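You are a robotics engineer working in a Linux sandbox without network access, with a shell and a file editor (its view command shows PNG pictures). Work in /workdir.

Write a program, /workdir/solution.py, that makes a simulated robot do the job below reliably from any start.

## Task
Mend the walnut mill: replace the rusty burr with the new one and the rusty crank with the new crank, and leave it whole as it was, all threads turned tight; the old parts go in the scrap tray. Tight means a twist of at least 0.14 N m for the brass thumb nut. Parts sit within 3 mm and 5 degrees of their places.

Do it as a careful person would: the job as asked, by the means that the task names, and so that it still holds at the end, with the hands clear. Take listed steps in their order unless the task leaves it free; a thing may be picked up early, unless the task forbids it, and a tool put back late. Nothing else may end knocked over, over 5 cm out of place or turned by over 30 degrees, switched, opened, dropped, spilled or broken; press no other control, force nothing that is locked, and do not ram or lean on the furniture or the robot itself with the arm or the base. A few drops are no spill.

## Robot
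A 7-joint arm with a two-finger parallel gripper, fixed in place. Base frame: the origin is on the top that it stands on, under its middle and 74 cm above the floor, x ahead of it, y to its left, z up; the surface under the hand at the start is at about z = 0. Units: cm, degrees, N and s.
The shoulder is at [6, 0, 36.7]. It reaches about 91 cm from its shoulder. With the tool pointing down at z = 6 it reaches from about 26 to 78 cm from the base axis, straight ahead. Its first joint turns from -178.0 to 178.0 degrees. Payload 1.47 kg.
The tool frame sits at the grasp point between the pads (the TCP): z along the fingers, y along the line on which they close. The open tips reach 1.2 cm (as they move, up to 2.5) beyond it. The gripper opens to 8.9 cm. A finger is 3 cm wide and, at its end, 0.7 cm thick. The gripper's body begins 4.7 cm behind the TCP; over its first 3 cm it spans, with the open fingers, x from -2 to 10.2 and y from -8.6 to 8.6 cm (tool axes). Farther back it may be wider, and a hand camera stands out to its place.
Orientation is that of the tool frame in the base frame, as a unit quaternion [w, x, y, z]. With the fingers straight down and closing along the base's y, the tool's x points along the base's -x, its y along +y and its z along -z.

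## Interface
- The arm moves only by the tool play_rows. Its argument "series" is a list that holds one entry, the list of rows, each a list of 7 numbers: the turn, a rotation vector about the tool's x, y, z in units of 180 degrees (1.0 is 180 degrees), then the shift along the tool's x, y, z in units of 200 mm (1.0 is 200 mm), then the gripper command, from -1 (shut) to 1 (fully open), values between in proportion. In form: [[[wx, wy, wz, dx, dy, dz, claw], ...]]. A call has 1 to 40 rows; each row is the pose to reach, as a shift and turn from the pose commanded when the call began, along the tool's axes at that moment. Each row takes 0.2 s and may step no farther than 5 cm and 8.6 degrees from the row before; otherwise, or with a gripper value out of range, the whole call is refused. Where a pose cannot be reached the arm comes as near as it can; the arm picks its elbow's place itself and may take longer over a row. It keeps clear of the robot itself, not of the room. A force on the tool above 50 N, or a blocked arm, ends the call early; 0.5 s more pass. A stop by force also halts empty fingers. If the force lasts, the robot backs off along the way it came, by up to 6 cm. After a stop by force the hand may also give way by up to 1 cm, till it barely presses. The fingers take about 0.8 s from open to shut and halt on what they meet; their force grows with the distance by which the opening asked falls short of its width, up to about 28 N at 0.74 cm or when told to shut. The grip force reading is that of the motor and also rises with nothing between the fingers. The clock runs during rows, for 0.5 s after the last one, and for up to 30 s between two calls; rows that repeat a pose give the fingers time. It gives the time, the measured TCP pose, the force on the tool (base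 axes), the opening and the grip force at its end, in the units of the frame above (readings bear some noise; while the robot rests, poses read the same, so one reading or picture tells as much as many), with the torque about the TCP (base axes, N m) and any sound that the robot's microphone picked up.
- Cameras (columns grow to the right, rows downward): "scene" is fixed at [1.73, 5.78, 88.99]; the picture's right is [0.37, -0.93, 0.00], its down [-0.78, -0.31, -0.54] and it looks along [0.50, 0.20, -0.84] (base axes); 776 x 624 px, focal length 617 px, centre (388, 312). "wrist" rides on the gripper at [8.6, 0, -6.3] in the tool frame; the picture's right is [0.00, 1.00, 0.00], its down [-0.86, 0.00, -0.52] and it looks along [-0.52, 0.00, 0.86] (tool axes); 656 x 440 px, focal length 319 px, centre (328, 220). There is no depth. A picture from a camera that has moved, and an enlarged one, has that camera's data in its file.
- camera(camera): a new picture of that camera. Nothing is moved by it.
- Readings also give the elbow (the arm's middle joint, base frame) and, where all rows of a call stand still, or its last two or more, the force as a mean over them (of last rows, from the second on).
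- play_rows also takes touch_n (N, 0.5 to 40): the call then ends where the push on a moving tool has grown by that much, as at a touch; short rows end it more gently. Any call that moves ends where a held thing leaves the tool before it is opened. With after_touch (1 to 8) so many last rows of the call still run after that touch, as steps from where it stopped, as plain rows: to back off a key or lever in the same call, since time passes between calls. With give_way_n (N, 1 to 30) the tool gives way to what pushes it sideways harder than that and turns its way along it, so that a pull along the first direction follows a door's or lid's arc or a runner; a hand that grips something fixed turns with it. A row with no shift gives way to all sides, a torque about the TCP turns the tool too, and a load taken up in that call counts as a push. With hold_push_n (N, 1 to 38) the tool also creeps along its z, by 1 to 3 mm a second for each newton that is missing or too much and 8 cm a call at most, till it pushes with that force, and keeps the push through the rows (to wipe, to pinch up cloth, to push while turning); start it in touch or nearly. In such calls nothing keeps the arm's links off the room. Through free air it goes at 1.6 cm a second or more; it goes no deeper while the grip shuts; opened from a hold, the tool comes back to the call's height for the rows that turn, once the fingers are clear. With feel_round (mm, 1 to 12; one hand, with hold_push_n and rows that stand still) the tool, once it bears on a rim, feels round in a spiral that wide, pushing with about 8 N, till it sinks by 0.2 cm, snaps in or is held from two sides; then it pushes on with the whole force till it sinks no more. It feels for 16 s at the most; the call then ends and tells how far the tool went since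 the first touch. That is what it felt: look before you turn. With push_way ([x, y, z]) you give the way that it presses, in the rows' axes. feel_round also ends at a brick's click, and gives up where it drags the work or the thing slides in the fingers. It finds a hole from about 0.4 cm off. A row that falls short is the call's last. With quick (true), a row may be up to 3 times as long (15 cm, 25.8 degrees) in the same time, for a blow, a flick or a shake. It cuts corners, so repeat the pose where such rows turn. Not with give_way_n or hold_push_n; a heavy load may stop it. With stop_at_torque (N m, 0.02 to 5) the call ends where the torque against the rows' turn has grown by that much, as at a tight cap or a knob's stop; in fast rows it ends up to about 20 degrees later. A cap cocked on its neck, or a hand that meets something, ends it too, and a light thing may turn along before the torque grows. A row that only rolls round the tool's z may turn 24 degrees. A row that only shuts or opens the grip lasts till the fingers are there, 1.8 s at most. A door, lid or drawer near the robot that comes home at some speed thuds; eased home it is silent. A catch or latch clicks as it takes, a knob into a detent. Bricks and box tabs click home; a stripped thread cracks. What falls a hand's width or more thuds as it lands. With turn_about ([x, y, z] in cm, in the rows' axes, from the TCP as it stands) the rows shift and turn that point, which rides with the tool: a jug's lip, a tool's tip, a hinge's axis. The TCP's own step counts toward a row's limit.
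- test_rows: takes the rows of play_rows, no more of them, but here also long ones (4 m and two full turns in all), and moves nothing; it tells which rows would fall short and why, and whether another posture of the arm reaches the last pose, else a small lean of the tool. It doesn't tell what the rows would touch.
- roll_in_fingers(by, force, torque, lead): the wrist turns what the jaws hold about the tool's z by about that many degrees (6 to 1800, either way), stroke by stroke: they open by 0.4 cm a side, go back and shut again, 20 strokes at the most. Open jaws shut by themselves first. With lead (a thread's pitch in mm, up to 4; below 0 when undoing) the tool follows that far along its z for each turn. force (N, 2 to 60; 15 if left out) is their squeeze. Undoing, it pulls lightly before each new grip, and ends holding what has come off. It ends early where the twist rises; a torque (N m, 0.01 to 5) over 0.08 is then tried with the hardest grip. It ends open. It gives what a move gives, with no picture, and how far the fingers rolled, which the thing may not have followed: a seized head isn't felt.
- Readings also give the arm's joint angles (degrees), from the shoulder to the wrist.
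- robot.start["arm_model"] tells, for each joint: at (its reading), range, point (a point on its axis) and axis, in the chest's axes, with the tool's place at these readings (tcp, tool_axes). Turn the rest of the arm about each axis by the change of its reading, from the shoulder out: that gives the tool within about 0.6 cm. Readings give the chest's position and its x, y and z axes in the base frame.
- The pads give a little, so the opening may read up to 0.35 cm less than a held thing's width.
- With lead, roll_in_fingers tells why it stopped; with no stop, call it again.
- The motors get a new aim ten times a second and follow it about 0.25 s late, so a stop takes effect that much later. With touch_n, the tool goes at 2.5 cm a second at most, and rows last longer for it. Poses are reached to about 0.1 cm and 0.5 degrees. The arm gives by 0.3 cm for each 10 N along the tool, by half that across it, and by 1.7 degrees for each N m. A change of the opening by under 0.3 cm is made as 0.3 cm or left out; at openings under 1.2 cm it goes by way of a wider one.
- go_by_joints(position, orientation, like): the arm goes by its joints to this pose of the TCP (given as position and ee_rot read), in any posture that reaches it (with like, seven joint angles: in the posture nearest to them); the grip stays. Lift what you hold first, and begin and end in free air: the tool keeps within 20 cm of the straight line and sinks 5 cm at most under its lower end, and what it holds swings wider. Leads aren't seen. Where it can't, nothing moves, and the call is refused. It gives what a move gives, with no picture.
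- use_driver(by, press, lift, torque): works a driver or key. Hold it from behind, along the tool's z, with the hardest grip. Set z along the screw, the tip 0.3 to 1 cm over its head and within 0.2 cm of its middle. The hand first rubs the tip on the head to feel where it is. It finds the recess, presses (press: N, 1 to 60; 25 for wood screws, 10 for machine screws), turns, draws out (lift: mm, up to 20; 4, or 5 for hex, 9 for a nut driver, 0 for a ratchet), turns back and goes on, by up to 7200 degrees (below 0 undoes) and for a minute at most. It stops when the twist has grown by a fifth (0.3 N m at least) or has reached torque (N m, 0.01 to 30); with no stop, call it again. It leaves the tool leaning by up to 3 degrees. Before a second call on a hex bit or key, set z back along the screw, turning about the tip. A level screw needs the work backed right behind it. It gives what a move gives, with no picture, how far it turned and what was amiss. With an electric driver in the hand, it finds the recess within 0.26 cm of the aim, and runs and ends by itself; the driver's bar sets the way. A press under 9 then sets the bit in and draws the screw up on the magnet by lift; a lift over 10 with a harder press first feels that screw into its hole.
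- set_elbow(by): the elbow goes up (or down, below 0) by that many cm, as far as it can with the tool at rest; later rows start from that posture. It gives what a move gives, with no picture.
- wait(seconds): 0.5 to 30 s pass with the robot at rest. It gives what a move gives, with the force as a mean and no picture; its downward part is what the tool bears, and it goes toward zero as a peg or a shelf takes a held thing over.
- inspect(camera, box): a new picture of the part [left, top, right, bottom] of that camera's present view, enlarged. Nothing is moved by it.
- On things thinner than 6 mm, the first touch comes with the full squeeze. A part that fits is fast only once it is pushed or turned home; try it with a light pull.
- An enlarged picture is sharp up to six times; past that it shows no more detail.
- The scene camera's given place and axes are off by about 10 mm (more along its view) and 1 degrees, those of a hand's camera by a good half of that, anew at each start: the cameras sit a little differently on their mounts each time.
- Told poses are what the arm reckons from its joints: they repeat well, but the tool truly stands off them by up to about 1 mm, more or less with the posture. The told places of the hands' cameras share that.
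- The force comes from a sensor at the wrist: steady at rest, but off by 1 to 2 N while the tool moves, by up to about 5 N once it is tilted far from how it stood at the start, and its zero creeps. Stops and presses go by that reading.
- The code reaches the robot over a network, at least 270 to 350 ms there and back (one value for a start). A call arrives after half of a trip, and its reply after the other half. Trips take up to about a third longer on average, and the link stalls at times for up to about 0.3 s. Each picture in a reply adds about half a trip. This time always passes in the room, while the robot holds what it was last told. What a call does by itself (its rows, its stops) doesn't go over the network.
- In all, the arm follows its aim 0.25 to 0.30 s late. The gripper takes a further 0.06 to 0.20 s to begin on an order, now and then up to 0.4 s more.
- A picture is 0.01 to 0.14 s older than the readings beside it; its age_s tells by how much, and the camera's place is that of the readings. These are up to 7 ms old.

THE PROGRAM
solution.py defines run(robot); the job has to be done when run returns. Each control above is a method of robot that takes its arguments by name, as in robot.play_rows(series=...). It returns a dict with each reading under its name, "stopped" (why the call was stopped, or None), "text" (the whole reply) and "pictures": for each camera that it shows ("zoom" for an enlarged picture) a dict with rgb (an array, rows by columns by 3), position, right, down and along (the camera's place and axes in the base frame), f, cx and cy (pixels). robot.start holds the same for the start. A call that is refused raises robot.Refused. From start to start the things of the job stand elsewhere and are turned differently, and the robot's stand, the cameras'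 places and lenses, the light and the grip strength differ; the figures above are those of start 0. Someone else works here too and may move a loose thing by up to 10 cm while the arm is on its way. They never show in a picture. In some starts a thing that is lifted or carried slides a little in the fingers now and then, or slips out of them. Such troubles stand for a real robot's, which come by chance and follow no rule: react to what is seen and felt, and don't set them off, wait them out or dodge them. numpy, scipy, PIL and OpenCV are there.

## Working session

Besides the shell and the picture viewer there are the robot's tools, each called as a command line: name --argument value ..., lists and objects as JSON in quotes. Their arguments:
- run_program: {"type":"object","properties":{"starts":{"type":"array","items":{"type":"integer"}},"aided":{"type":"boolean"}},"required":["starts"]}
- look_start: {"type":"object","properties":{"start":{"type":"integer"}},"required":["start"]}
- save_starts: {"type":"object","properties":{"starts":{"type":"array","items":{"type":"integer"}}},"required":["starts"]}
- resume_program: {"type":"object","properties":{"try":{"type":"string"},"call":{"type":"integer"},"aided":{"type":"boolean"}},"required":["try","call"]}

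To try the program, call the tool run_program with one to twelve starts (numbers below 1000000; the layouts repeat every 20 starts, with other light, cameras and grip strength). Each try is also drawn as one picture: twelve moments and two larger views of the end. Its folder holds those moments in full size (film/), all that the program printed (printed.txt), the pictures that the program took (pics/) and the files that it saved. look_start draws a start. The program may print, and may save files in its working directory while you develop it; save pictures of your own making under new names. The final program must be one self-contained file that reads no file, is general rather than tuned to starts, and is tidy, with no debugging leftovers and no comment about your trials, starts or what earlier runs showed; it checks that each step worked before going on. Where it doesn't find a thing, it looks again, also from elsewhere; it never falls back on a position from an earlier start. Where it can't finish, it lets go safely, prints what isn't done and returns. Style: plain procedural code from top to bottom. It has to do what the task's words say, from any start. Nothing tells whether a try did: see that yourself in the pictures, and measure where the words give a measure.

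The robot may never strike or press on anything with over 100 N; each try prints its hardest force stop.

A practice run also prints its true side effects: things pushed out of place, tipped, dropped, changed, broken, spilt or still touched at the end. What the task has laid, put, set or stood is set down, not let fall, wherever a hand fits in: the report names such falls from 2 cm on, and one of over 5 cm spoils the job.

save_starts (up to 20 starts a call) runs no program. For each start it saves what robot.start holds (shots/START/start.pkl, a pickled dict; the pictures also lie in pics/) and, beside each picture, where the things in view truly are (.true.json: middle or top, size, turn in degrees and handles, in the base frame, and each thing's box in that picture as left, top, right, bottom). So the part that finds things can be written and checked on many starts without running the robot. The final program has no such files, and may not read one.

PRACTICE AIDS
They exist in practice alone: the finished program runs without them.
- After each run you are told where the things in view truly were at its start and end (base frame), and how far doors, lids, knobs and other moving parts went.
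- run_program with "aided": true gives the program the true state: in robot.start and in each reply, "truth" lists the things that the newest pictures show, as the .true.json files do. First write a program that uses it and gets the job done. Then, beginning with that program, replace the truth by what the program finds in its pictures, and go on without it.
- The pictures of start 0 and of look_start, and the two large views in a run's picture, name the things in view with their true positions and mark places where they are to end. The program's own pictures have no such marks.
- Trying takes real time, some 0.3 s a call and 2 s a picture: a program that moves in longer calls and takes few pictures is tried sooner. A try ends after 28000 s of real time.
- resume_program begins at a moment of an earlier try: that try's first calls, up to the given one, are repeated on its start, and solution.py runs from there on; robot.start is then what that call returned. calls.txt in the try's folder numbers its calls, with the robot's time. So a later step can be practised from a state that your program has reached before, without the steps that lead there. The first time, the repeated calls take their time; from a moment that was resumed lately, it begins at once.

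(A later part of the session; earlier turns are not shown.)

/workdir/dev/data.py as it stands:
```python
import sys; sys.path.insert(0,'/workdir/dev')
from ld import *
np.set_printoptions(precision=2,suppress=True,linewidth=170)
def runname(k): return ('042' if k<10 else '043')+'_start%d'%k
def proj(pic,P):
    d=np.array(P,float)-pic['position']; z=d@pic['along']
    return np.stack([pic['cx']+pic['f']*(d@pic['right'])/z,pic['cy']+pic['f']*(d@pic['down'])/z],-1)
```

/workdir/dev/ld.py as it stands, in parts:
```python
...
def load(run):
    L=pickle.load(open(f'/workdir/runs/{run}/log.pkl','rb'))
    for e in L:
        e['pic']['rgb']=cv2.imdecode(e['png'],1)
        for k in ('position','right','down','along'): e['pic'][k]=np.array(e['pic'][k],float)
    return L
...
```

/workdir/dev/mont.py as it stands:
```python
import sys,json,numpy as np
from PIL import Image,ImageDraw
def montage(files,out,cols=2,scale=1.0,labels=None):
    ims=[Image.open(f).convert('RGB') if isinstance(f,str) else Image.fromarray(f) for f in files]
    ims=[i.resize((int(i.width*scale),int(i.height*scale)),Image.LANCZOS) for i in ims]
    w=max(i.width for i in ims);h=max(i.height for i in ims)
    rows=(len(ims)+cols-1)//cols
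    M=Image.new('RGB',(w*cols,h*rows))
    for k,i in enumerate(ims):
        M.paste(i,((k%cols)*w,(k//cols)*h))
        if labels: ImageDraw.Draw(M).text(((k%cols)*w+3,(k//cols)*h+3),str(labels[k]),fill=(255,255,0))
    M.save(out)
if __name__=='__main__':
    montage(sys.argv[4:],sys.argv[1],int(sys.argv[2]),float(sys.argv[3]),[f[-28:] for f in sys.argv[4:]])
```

```bash
cd /workdir; tail -14 runs/070_start232/moves.txt | cut -c1-250; tail -5 runs/070_start232/log.txt; grep -h "pull" runs/059_start2*/log.txt runs/070_start2*/log.txt | awk '{printf "%s/%s ", $4,$5} END{print ""}' | fold -w 200; cd dev; cat > t12.py <<'E'
from off import *
from mont import montage
ims=[];lab=[]
for run,a,b in [('070_start227',120,141)]:
    L=[e for e in load(run) if a<=e['call']<=b and e['who'][-2]=='views_round']
    for e in L: ims.append(cv2.resize(e['pic']['rgb'],(330,220),interpolation=cv2.INTER_AREA)); lab.append('%s %d'%(run[-3:],e['call']))
L=[e for e in load('070_start232') if e['call']>=817]
for e in L[:1]+L[-3:]: ims.append(cv2.resize(e['pic']['rgb'],(330,220),interpolation=cv2.INTER_AREA)); lab.append('232 %d'%e['call'])
montage(ims,'m1.png',4,1,lab)
E
python3 t12.py
```

```text
832 play_rows start_nut/move/play t 1798.1 [47.36 16.23 18.76] [166.4   0.1  -0. ] F [0.7, -1.1, 0.1] M [0.15, 0.08, -0.02] gap 2.96 [4, 8, 18, 133, -4, 39, -142] 
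834 play_rows touch/move/play t 1801.0 [47.37 16.24 18.19] [166.4   0.    0. ] F [0.4, -1.0, 1.2] M [0.15, 0.03, -0.02] gap 2.92 [4, 9, 18, 133, -4, 38, -142] stopped in row 8: the force on the tool changed by as much as was asked; the commanded pose
835 play_rows start_nut/move/play t 1802.1 [47.37 16.24 18.19] [166.4   0.    0. ] F [0.1, -0.9, 1.1] M [0.14, 0.02, -0.02] gap 2.92 [4, 9, 18, 133, -4, 38, -142] 
836 play_rows start_nut/stroke/play t 1807.9 [47.36 16.12 18.18] [-123.8   -0.2    0.1] F [0.3, -2.0, 4.3] M [0.15, 0.08, -0.02] gap 2.92 [28, 8, -6, 133, 1, 38, 144] 
837 play_rows on_thread/move/play t 1809.4 [47.36 16.14 18.18] [-123.7   -0.2    0.1] F [0.3, -1.7, 4.3] M [0.14, 0.09, -0.02] gap 2.92 [28, 8, -6, 133, 1, 38, 144] 
838 play_rows on_thread/move/play t 1811.5 [47.37 16.17 18.38] [-123.3   -0.1    0.2] F [0.4, -1.4, 0.2] M [0.2, 0.04, -0.03] gap 2.92 [28, 8, -6, 133, 1, 39, 144] 
839 play_rows on_thread/move/play t 1812.5 [47.37 16.18 18.16] [-123.3   -0.1    0.2] F [-0.4, -1.6, 3.3] M [0.16, 0.06, -0.02] gap 2.92 [28, 8, -6, 133, 1, 38, 144] 
840 play_rows let_go/fingers/play t 1814.0 [47.36 16.17 17.99] [-123.3   -0.1    0.2] F [0.7, -1.3, 0.8] M [0.18, 0.08, -0.02] gap 4.16 [28, 9, -6, 133, 1, 38, 144] 
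841 play_rows tighten/move/play t 1815.1 [47.36 16.17 17.99] [-123.3   -0.1    0.2] F [0.4, -1.3, 0.9] M [0.18, 0.03, -0.01] gap 4.16 [28, 9, -6, 133, 1, 38, 144] 
842 play_rows tighten/stroke/play t 1818.5 [47.32 16.22 18.03] [166.6   0.    0.1] F [0.1, -1.1, 0.8] M [0.15, 0.0, -0.03] gap 4.16 [1, 9, 20, 133, -5, 38, -141] 
843 play_rows tighten/move/play t 1820.0 [47.32 16.21 18.03] [166.3   0.    0.1] F [0.5, -1.2, 0.7] M [0.16, 0.05, -0.02] gap 4.16 [1, 9, 20, 133, -5, 38, -141] 
844 play_rows take_hold/fingers/play t 1822.1 [47.32 16.21 18.02] [166.3   0.    0.1] F [0.4, -1.3, 0.7] M [0.18, 0.04, -0.03] gap 0.0 [1, 9, 20, 133, -5, 38, -141] 
845 play_rows take_hold/fingers/play t 1823.8 [47.32 16.2  18.02] [166.3   0.    0.1] F [0.3, -1.2, 0.9] M [0.17, 0.03, -0.02] gap 4.24 [1, 9, 20, 133, -5, 38, -141] 
846 play_rows run/move/play t 1825.6 [47.33 16.18 26.03] [166.3   0.    0.1] F [0.5, -1.3, 0.6] M [0.18, 0.06, -0.03] gap 4.24 [1, 0, 21, 129, 0, 52, -145] 
      T 833 brass thumb nut [47.3, 16.3, 16.8] 129.0 0
      H 833 nut [ 0.06  0.05 -0.  ] tilt 0 exp 0 yaw -37
833 t1798 slid nut [0. 0.] 0.88
834 t1801 nut touches [0.   0.   0.08] [0.4, -1.0, 1.2]
838 t1812 pull 4.25 0.16
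0.94/-7.22 0.23/-8.13 0.58/-5.41 0.22/-7.92 -0.11/-0.48 3.65/-4.56 0.09/-6.06 0.65/-5.66 0.23/-5.95 0.15/-7.94 0.45/-0.72 -0.63/-6.47 0.24/-8.29 0.66/-5.94 -0.02/-6.67 0.21/-6.46 0.11/-0.96 -1.26/-7.8
5 0.11/-7.34 0.17/-9.76 0.15/-7.29 0.41/-9.22 -0.03/-0.70 4.94/-4.71 -0.62/-9.37 -0.45/-7.02 -0.67/-7.32 -0.83/-7.46 -0.15/-0.89 0.46/-5.88 0.41/-6.15 0.06/-6.14 -0.20/-6.81 0.07/-0.69 -0.02/-9.76 0.2
4/-9.37 0.14/-7.00 0.06/-9.23 0.00/-0.69 0.22/-6.36 0.14/-7.46 0.17/-7.30 -0.30/-6.88 -0.23/-9.15 0.15/-0.75 -3.11/-9.37 0.15/-9.81 1.17/-10.40 1.10/-7.89 0.05/-10.06 -0.04/-0.80 0.00/-7.27 0.48/-9.40
 0.43/-7.26 0.21/-9.65 0.47/-7.13 0.38/-0.26 0.24/-7.09 -0.31/-6.82 0.12/-9.33 -0.24/-7.08 0.23/-0.85 4.25/0.16 
```

View /workdir/dev/m1.png

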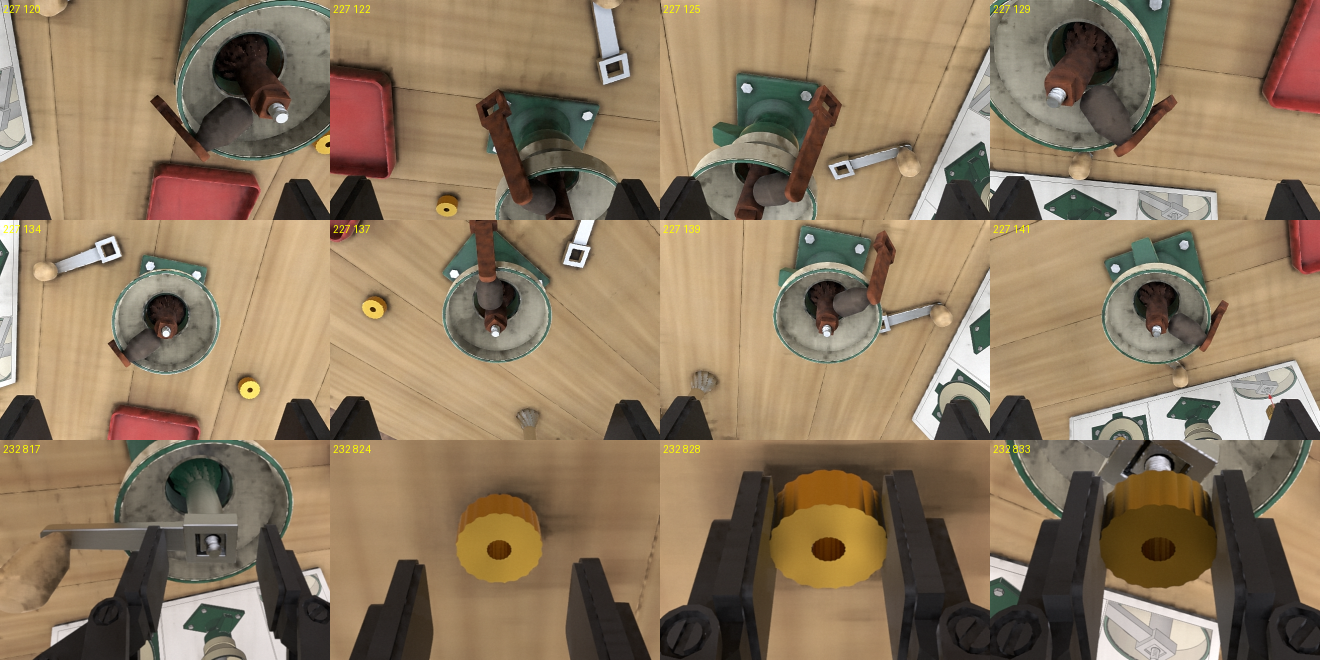

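```bash
cd /workdir; for d in runs/05[0-9]_* runs/06[5]_* runs/070_*; do grep -A1 -h "nut touches" $d/log.txt 2>/dev/null | grep -v "^--" | awk -v d=$(basename $d) '{$1="";$2=""; printf "%s", $0} END{if(NR)print "  " d}'; done | cut -c1-190; grep -h "spindle\|mill" runs/070_start232/log.txt | head -2 | cut -c1-200; cat shots/12/*/*.true.json 2>/dev/null | head -0; ls shots | head -3
```

```text
  nut touches [ 0. 0. -0.09] [1.2, 0.5, -1.6]  pull -1.35 -7.75  052_start14
  nut touches [ 0. 0. -0.06] [-0.1, 1.3, -0.7]  pull 0.34 -5.68  055_start0
  nut touches [ 0. 0. -0.17] [-1.0, -1.6, 0.1]  pull 0.49 -7.04  055_start11
  nut touches [ 0. 0. -0.12] [0.4, 0.3, 0.0]  pull -0.88 -6.89  055_start16
  nut touches [ 0. 0. -0.04] [1.0, 1.0, 0.5]  pull -0.85 -7.23  055_start19
  nut touches [ 0. 0. -0.07] [-1.3, 0.0, 0.1]  pull -0.47 -7.38  055_start3
  nut touches [0. 0. 0.1] [0.5, 1.1, 0.2]  pull 3.06 -4.85  055_start7
  nut touches [ 0. 0. -0.11] [0.6, -0.3, -0.1]  pull -0.33 -7.69  055_start8
  nut touches [ 0. 0. -0.07] [-0.6, -0.7, 0.2]  pull 0.06 -6.31  057_start100
  nut touches [ 0. 0. -0.] [-0.5, 0.6, -0.2]  pull -0.10 -6.97  057_start101
  nut touches [ 0. 0. -0.1] [1.3, 1.2, 0.3]  pull 2.18 -5.50  057_start102
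  nut touches [0. 0. 0.12] [0.3, 2.2, -0.5]  pull 1.57 -6.27  057_start104
  nut touches [ 0. 0. -0.08] [-0.2, 0.4, 0.0]  pull 0.27 -6.43  057_start105
  nut touches [ 0. 0. -0.11] [2.2, 3.5, 0.8]  pull 0.37 -5.95  057_start109
  nut touches [ 0. 0. -0.1] [0.3, 0.2, -0.6]  pull -0.41 -8.18  057_start110
  nut touches [ 0. 0. -0.13] [-0.3, -0.3, 0.4]  pull 0.40 -6.43  057_start112
  nut touches [ 0. 0. -0.05] [0.5, -0.1, 0.7]  pull 0.82 -5.99  057_start113
  nut touches [ 0. 0. -0.08] [-0.1, -0.7, -0.2]  pull -0.28 -7.11  057_start115
  nut touches [ 0. 0. -0.09] [0.1, -0.5, 0.1]  pull 0.27 -6.68  057_start118
  nut touches [ 0. 0. -0.06] [-1.7, -0.8, 0.5]  pull 3.65 -4.56  059_start200
  nut touches [0. 0. 0.02] [0.5, 0.8, 0.5]  pull -0.63 -6.47  059_start204
  nut touches [ 0. 0. -0.13] [1.4, -0.3, -1.5]  pull -1.26 -7.85  059_start217
  nut touches [ 0. 0. -0.08] [-0.1, -1.1, 0.1]  pull 1.70 -6.71  065_start221
  nut touches [ 0. 0. -0.13] [1.3, 0.9, -0.1]  pull -0.42 -6.24  065_start222
  nut touches [0. 0. 0.08] [-0.3, -0.1, -1.5]  pull -3.88 -12.72  065_start226
  nut touches [ 0. 0. -0.08] [-0.4, -0.5, 0.4]  pull 4.94 -4.71  070_start223
  nut touches [ 0. 0. -0.08] [-1.3, 1.0, 0.3]  pull 0.22 -6.36  070_start228
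  nut touches [0. 0. 0.11] [0.9, 0.4, -0.6]  pull -3.11 -9.37  070_start229
  nut touches [ 0. 0. -0.22] [1.7, -2.4, 0.0]  pull 0.00 -7.27  070_start230
  nut touches [0. 0. 0.08] [0.4, -1.0, 1.2]  pull 4.25 0.16  070_start232
35 t52 survey [ 0.01  0.36 -0.61 -0.56  0.06  0.47] {'mill': (array([47.33, 16.26, 16.3 ]), -135.08985499864147), 'tray': (array([64.83, 36.76,  2.  ]), 45.0), 'new burr': (array([40.53,  1.06,  8.7 ]
692 t1482 LOST the new crank is not to be seen on the mill
0
1
10
```

```bash
cd /workdir; ls dev; wc -l dev/p*.py dev/dbg2.py; cat dev/mk.sh; cat dev/p1.py
```

```text
data.py
dbg.py
dbg2.py
drop.py
e1.py
e10.py
e11.py
e12.py
e13.py
e14.py
e15.py
e16.py
e17.py
e2.py
e3.py
e4.py
e5.py
e6.py
e7.py
e8.py
e9.py
fl.py
kin.py
ld.py
lib0.py
m0.png
m1.png
mk.sh
mont.py
mounts.pkl
off.py
p1.py
p2.py
p3.py
p3_old1.py
p3_old2.py
p4.py
p4_v1.py
p5.py
p5_v1.py
rs.py
sm.sh
state.py
t1.py
t10.py
t11.py
t12.py
t2.py
t3.py
t4.py
t5.py
t6.py
t7.py
t8.py
t9.py
undef.py
   180 dev/p1.py
   404 dev/p2.py
   695 dev/p3.py
   597 dev/p3_old1.py
   680 dev/p3_old2.py
   136 dev/p4.py
   134 dev/p4_v1.py
   328 dev/p5.py
   223 dev/p5_v1.py
    58 dev/dbg2.py
  3435 total
cd /workdir && cat dev/p1.py dev/p2.py dev/p4.py dev/p3.py dev/p5.py dev/dbg2.py $1 > solution.py && python3 -c "import ast;ast.parse(open('solution.py').read())"
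import contextlib
import functools
import itertools
import types

import cv2
import numpy as np
from scipy import ndimage, optimize, spatial
from scipy.spatial.transform import Rotation

# Lengths are in cm and angles in degrees, in the base frame.
UP = np.array([0.0, 0.0, 1.0])
SHOULDER = np.array([6.0, 0.0, 36.7])
MAX_TURN = 160          # hand yaw either side of straight out, within the last joint's range

# Heights on the mill, which stands on the bench at z = 0.
RIM_TOP = 12.6          # of the hopper
SHOULDER_TOP = 13.3     # the burr's shoulder, on which the crank rests
BURR_TOP = 14.2
SPINDLE_TOP = 15.2
NUT_TOP = 16.3
PITCH = 0.125           # of the spindle's thread
KNOB = 8.4              # from the crank's hub to its knob
SAG = 9.5               # how far a crank without its nut hangs down
TWIST = 0.20            # N m for the nut, well over the 0.14 that counts as tight

# A part's place is the middle of its top face; for a crank, that of its hub.
HEIGHT = {"nut": 1.9, "burr": 8.7, "crank": 1.1}

S = types.SimpleNamespace()


class Trouble(Exception):
    """A step did not work."""


class Lost(Trouble):
    """A part is not where it should be; place is where it was last known."""

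    def __init__(self, name, place, what):
        super().__init__(f"the {name} {what}")
        self.name, self.place = name, place


# ---------------------------------------------------------------- geometry

def wrap(angle, period=360):
    return (angle + period / 2) % period - period / 2


def spin(axis, angle):
    return Rotation.from_rotvec(np.asarray(axis, float) * angle, degrees=True).as_matrix()


def way(yaw):
    return np.array([np.cos(np.radians(yaw)), np.sin(np.radians(yaw)), 0.0])


def bearing(v):
    return float(np.degrees(np.arctan2(v[1], v[0])))


def at(p, z):
    return np.array([p[0], p[1], z], float)


def unit(v):
    return v / np.maximum(np.linalg.norm(v, axis=-1, keepdims=True), 1e-9)


def apart(a, b):
    return float(np.hypot(a[0] - b[0], a[1] - b[1]))


def hand(yaw, pitch=0.0):
    """Fingers down, camera side towards yaw; pitch tips the fingers towards the camera side."""
    return spin(UP, yaw) @ np.diag([1.0, -1.0, -1.0]) @ spin([0, 1, 0], pitch)


def tip_length(gap):
    """How far the finger tips reach beyond the TCP at this opening."""
    return float(np.sqrt(5.5 ** 2 - (gap / 2 - 0.9) ** 2) - 3.0)


def polar(p, R):
    """A pose as radius, azimuth, height, hand turn and lean about the shoulder's axis."""
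    azimuth = bearing(p - SHOULDER)
    local = spin(UP, -azimuth) @ R
    axis = np.cross(-UP, local[:, 2])
    lean = axis / max(np.linalg.norm(axis), 1e-9) * np.degrees(np.arccos(np.clip(-local[2, 2], -1, 1)))
    turn = bearing(spin(lean, -1) @ local[:, 0])
    return np.array([apart(p, SHOULDER), azimuth, p[2], turn, lean[0], lean[1]])


def unpolar(c):
    return at(SHOULDER + c[0] * way(c[1]), c[2]), spin(UP, c[1]) @ spin([c[4], c[5], 0], 1) @ hand(c[3])


def reach_margin(p, R):
    """Room left before the arm is stretched out or folded up at this pose; below 0 it is out of reach."""
    z = R[:, 2]
    out = p - 24.7 * z - SHOULDER
    radial = at(out, 0) - (at(out, 0) @ z) * z
    span = np.linalg.norm(out - 7.6 * radial / np.linalg.norm(radial))
    radius, _, _, turn, *lean = polar(p, R)
    turn_left = MAX_TURN - abs(turn) - max(np.hypot(*lean) - 25, 0)
    return min(64.3 - span, np.hypot(*out[:2]) - 19.5, radius - 14, turn_left / 3)


# ---------------------------------------------------------------- motion

def pose_of(reply):
    w, x, y, z = reply["ee_rot"]
    return np.array(reply["position"], float), Rotation.from_quat([x, y, z, w]).as_matrix()


def play(poses, gap=None, **options):
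    """Moves through the poses, one row each, and keeps track of the commanded pose."""
    if gap is not None:
        S.gap = gap
    claw = float(np.clip(S.gap / 4.45 - 1, -1, 1))
    for first in range(0, len(poses), 40):
        part = poses[first:first + 40]
        rows = [[*map(float, Rotation.from_matrix(S.R.T @ R).as_rotvec() / np.pi),
                 *map(float, S.R.T @ (p - S.p) / 20), claw] for p, R in part]
        S.reply = S.robot.play_rows(series=[rows], **options)
        start, (S.p, S.R) = S.p, part[-1]
        p, R = pose_of(S.reply)
        line = (S.p - start) / max(np.linalg.norm(S.p - start), 1e-9)
        if S.reply["stopped"]:
            S.p = start + line * ((p - start) @ line)
        if np.linalg.norm(p - S.p) > 0.45 or np.degrees(Rotation.from_matrix(R.T @ S.R).magnitude()) > 1.5:
            S.p, S.R = p, R
        if S.held and S.reply["finger_gap"] < S.held.width - 0.6:
            held, S.held = S.held, None
            raise Lost(held.name, p, "slipped out of the fingers")
        if S.reply["stopped"]:
            break
    return S.reply


def move(p=None, R=None, step=4.0, hold=0, **options):
    """A straight move; hold adds rows at rest."""
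    p = S.p if p is None else np.asarray(p, float)
    turn = Rotation.from_matrix(S.R.T @ (S.R if R is None else R)).as_rotvec(degrees=True)
    n = max(1, int(np.ceil(max(np.linalg.norm(p - S.p) / step, np.linalg.norm(turn) / 8))))
    poses = [(S.p + (p - S.p) * k / n, S.R @ spin(turn, k / n)) for k in range(1, n + 1)]
    return play(poses + poses[-1:] * hold, **options)


def arc(start, end):
    """Poses along a way round the shoulder's axis that keeps the last joint within its range."""
    a, b = polar(*start), polar(*end)
    a[3] += 360 * np.round((-S.reply["joint angles"][6] - a[3]) / 360)
    d = b - a
    length = np.linalg.norm([d[0], np.radians(d[1]) * max(a[0], b[0]), d[2]])
    angle = np.hypot(d[1] + d[3], abs(d[1]) * 0.6 + np.hypot(d[4], d[5])) + 0.3 * abs(d[3]) * (np.abs([a[4:], b[4:]]).max() > 1)
    n = max(1, int(np.ceil(max(length / 4, angle / 8))))
    return [unpolar(a + d * k / n) for k in range(1, n + 1)]


def swing(p, R):
    return play(arc((S.p, S.R), (p, R)))


def fingers(gap, hold=0):
    return play([(S.p, S.R)] * (1 + hold), gap=gap)["finger_gap"]


def raise_elbow():
    if abs(S.reply["joint angles"][2]) > 20:
        S.reply = S.robot.set_elbow(by=30)


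def unfold(p, R):
    """Brings the arm, in free air, to this pose in the posture with the elbow up and the upper arm untwisted."""
    x, y, z, w = Rotation.from_matrix(R).as_quat()
    S.reply = S.robot.go_by_joints(position=p.tolist(), orientation=[w, x, y, z],
                                   like=[bearing(p - SHOULDER), 0, 0, 120, 0, 60, -polar(p, R)[3]])
    S.p, S.R = p, R
```

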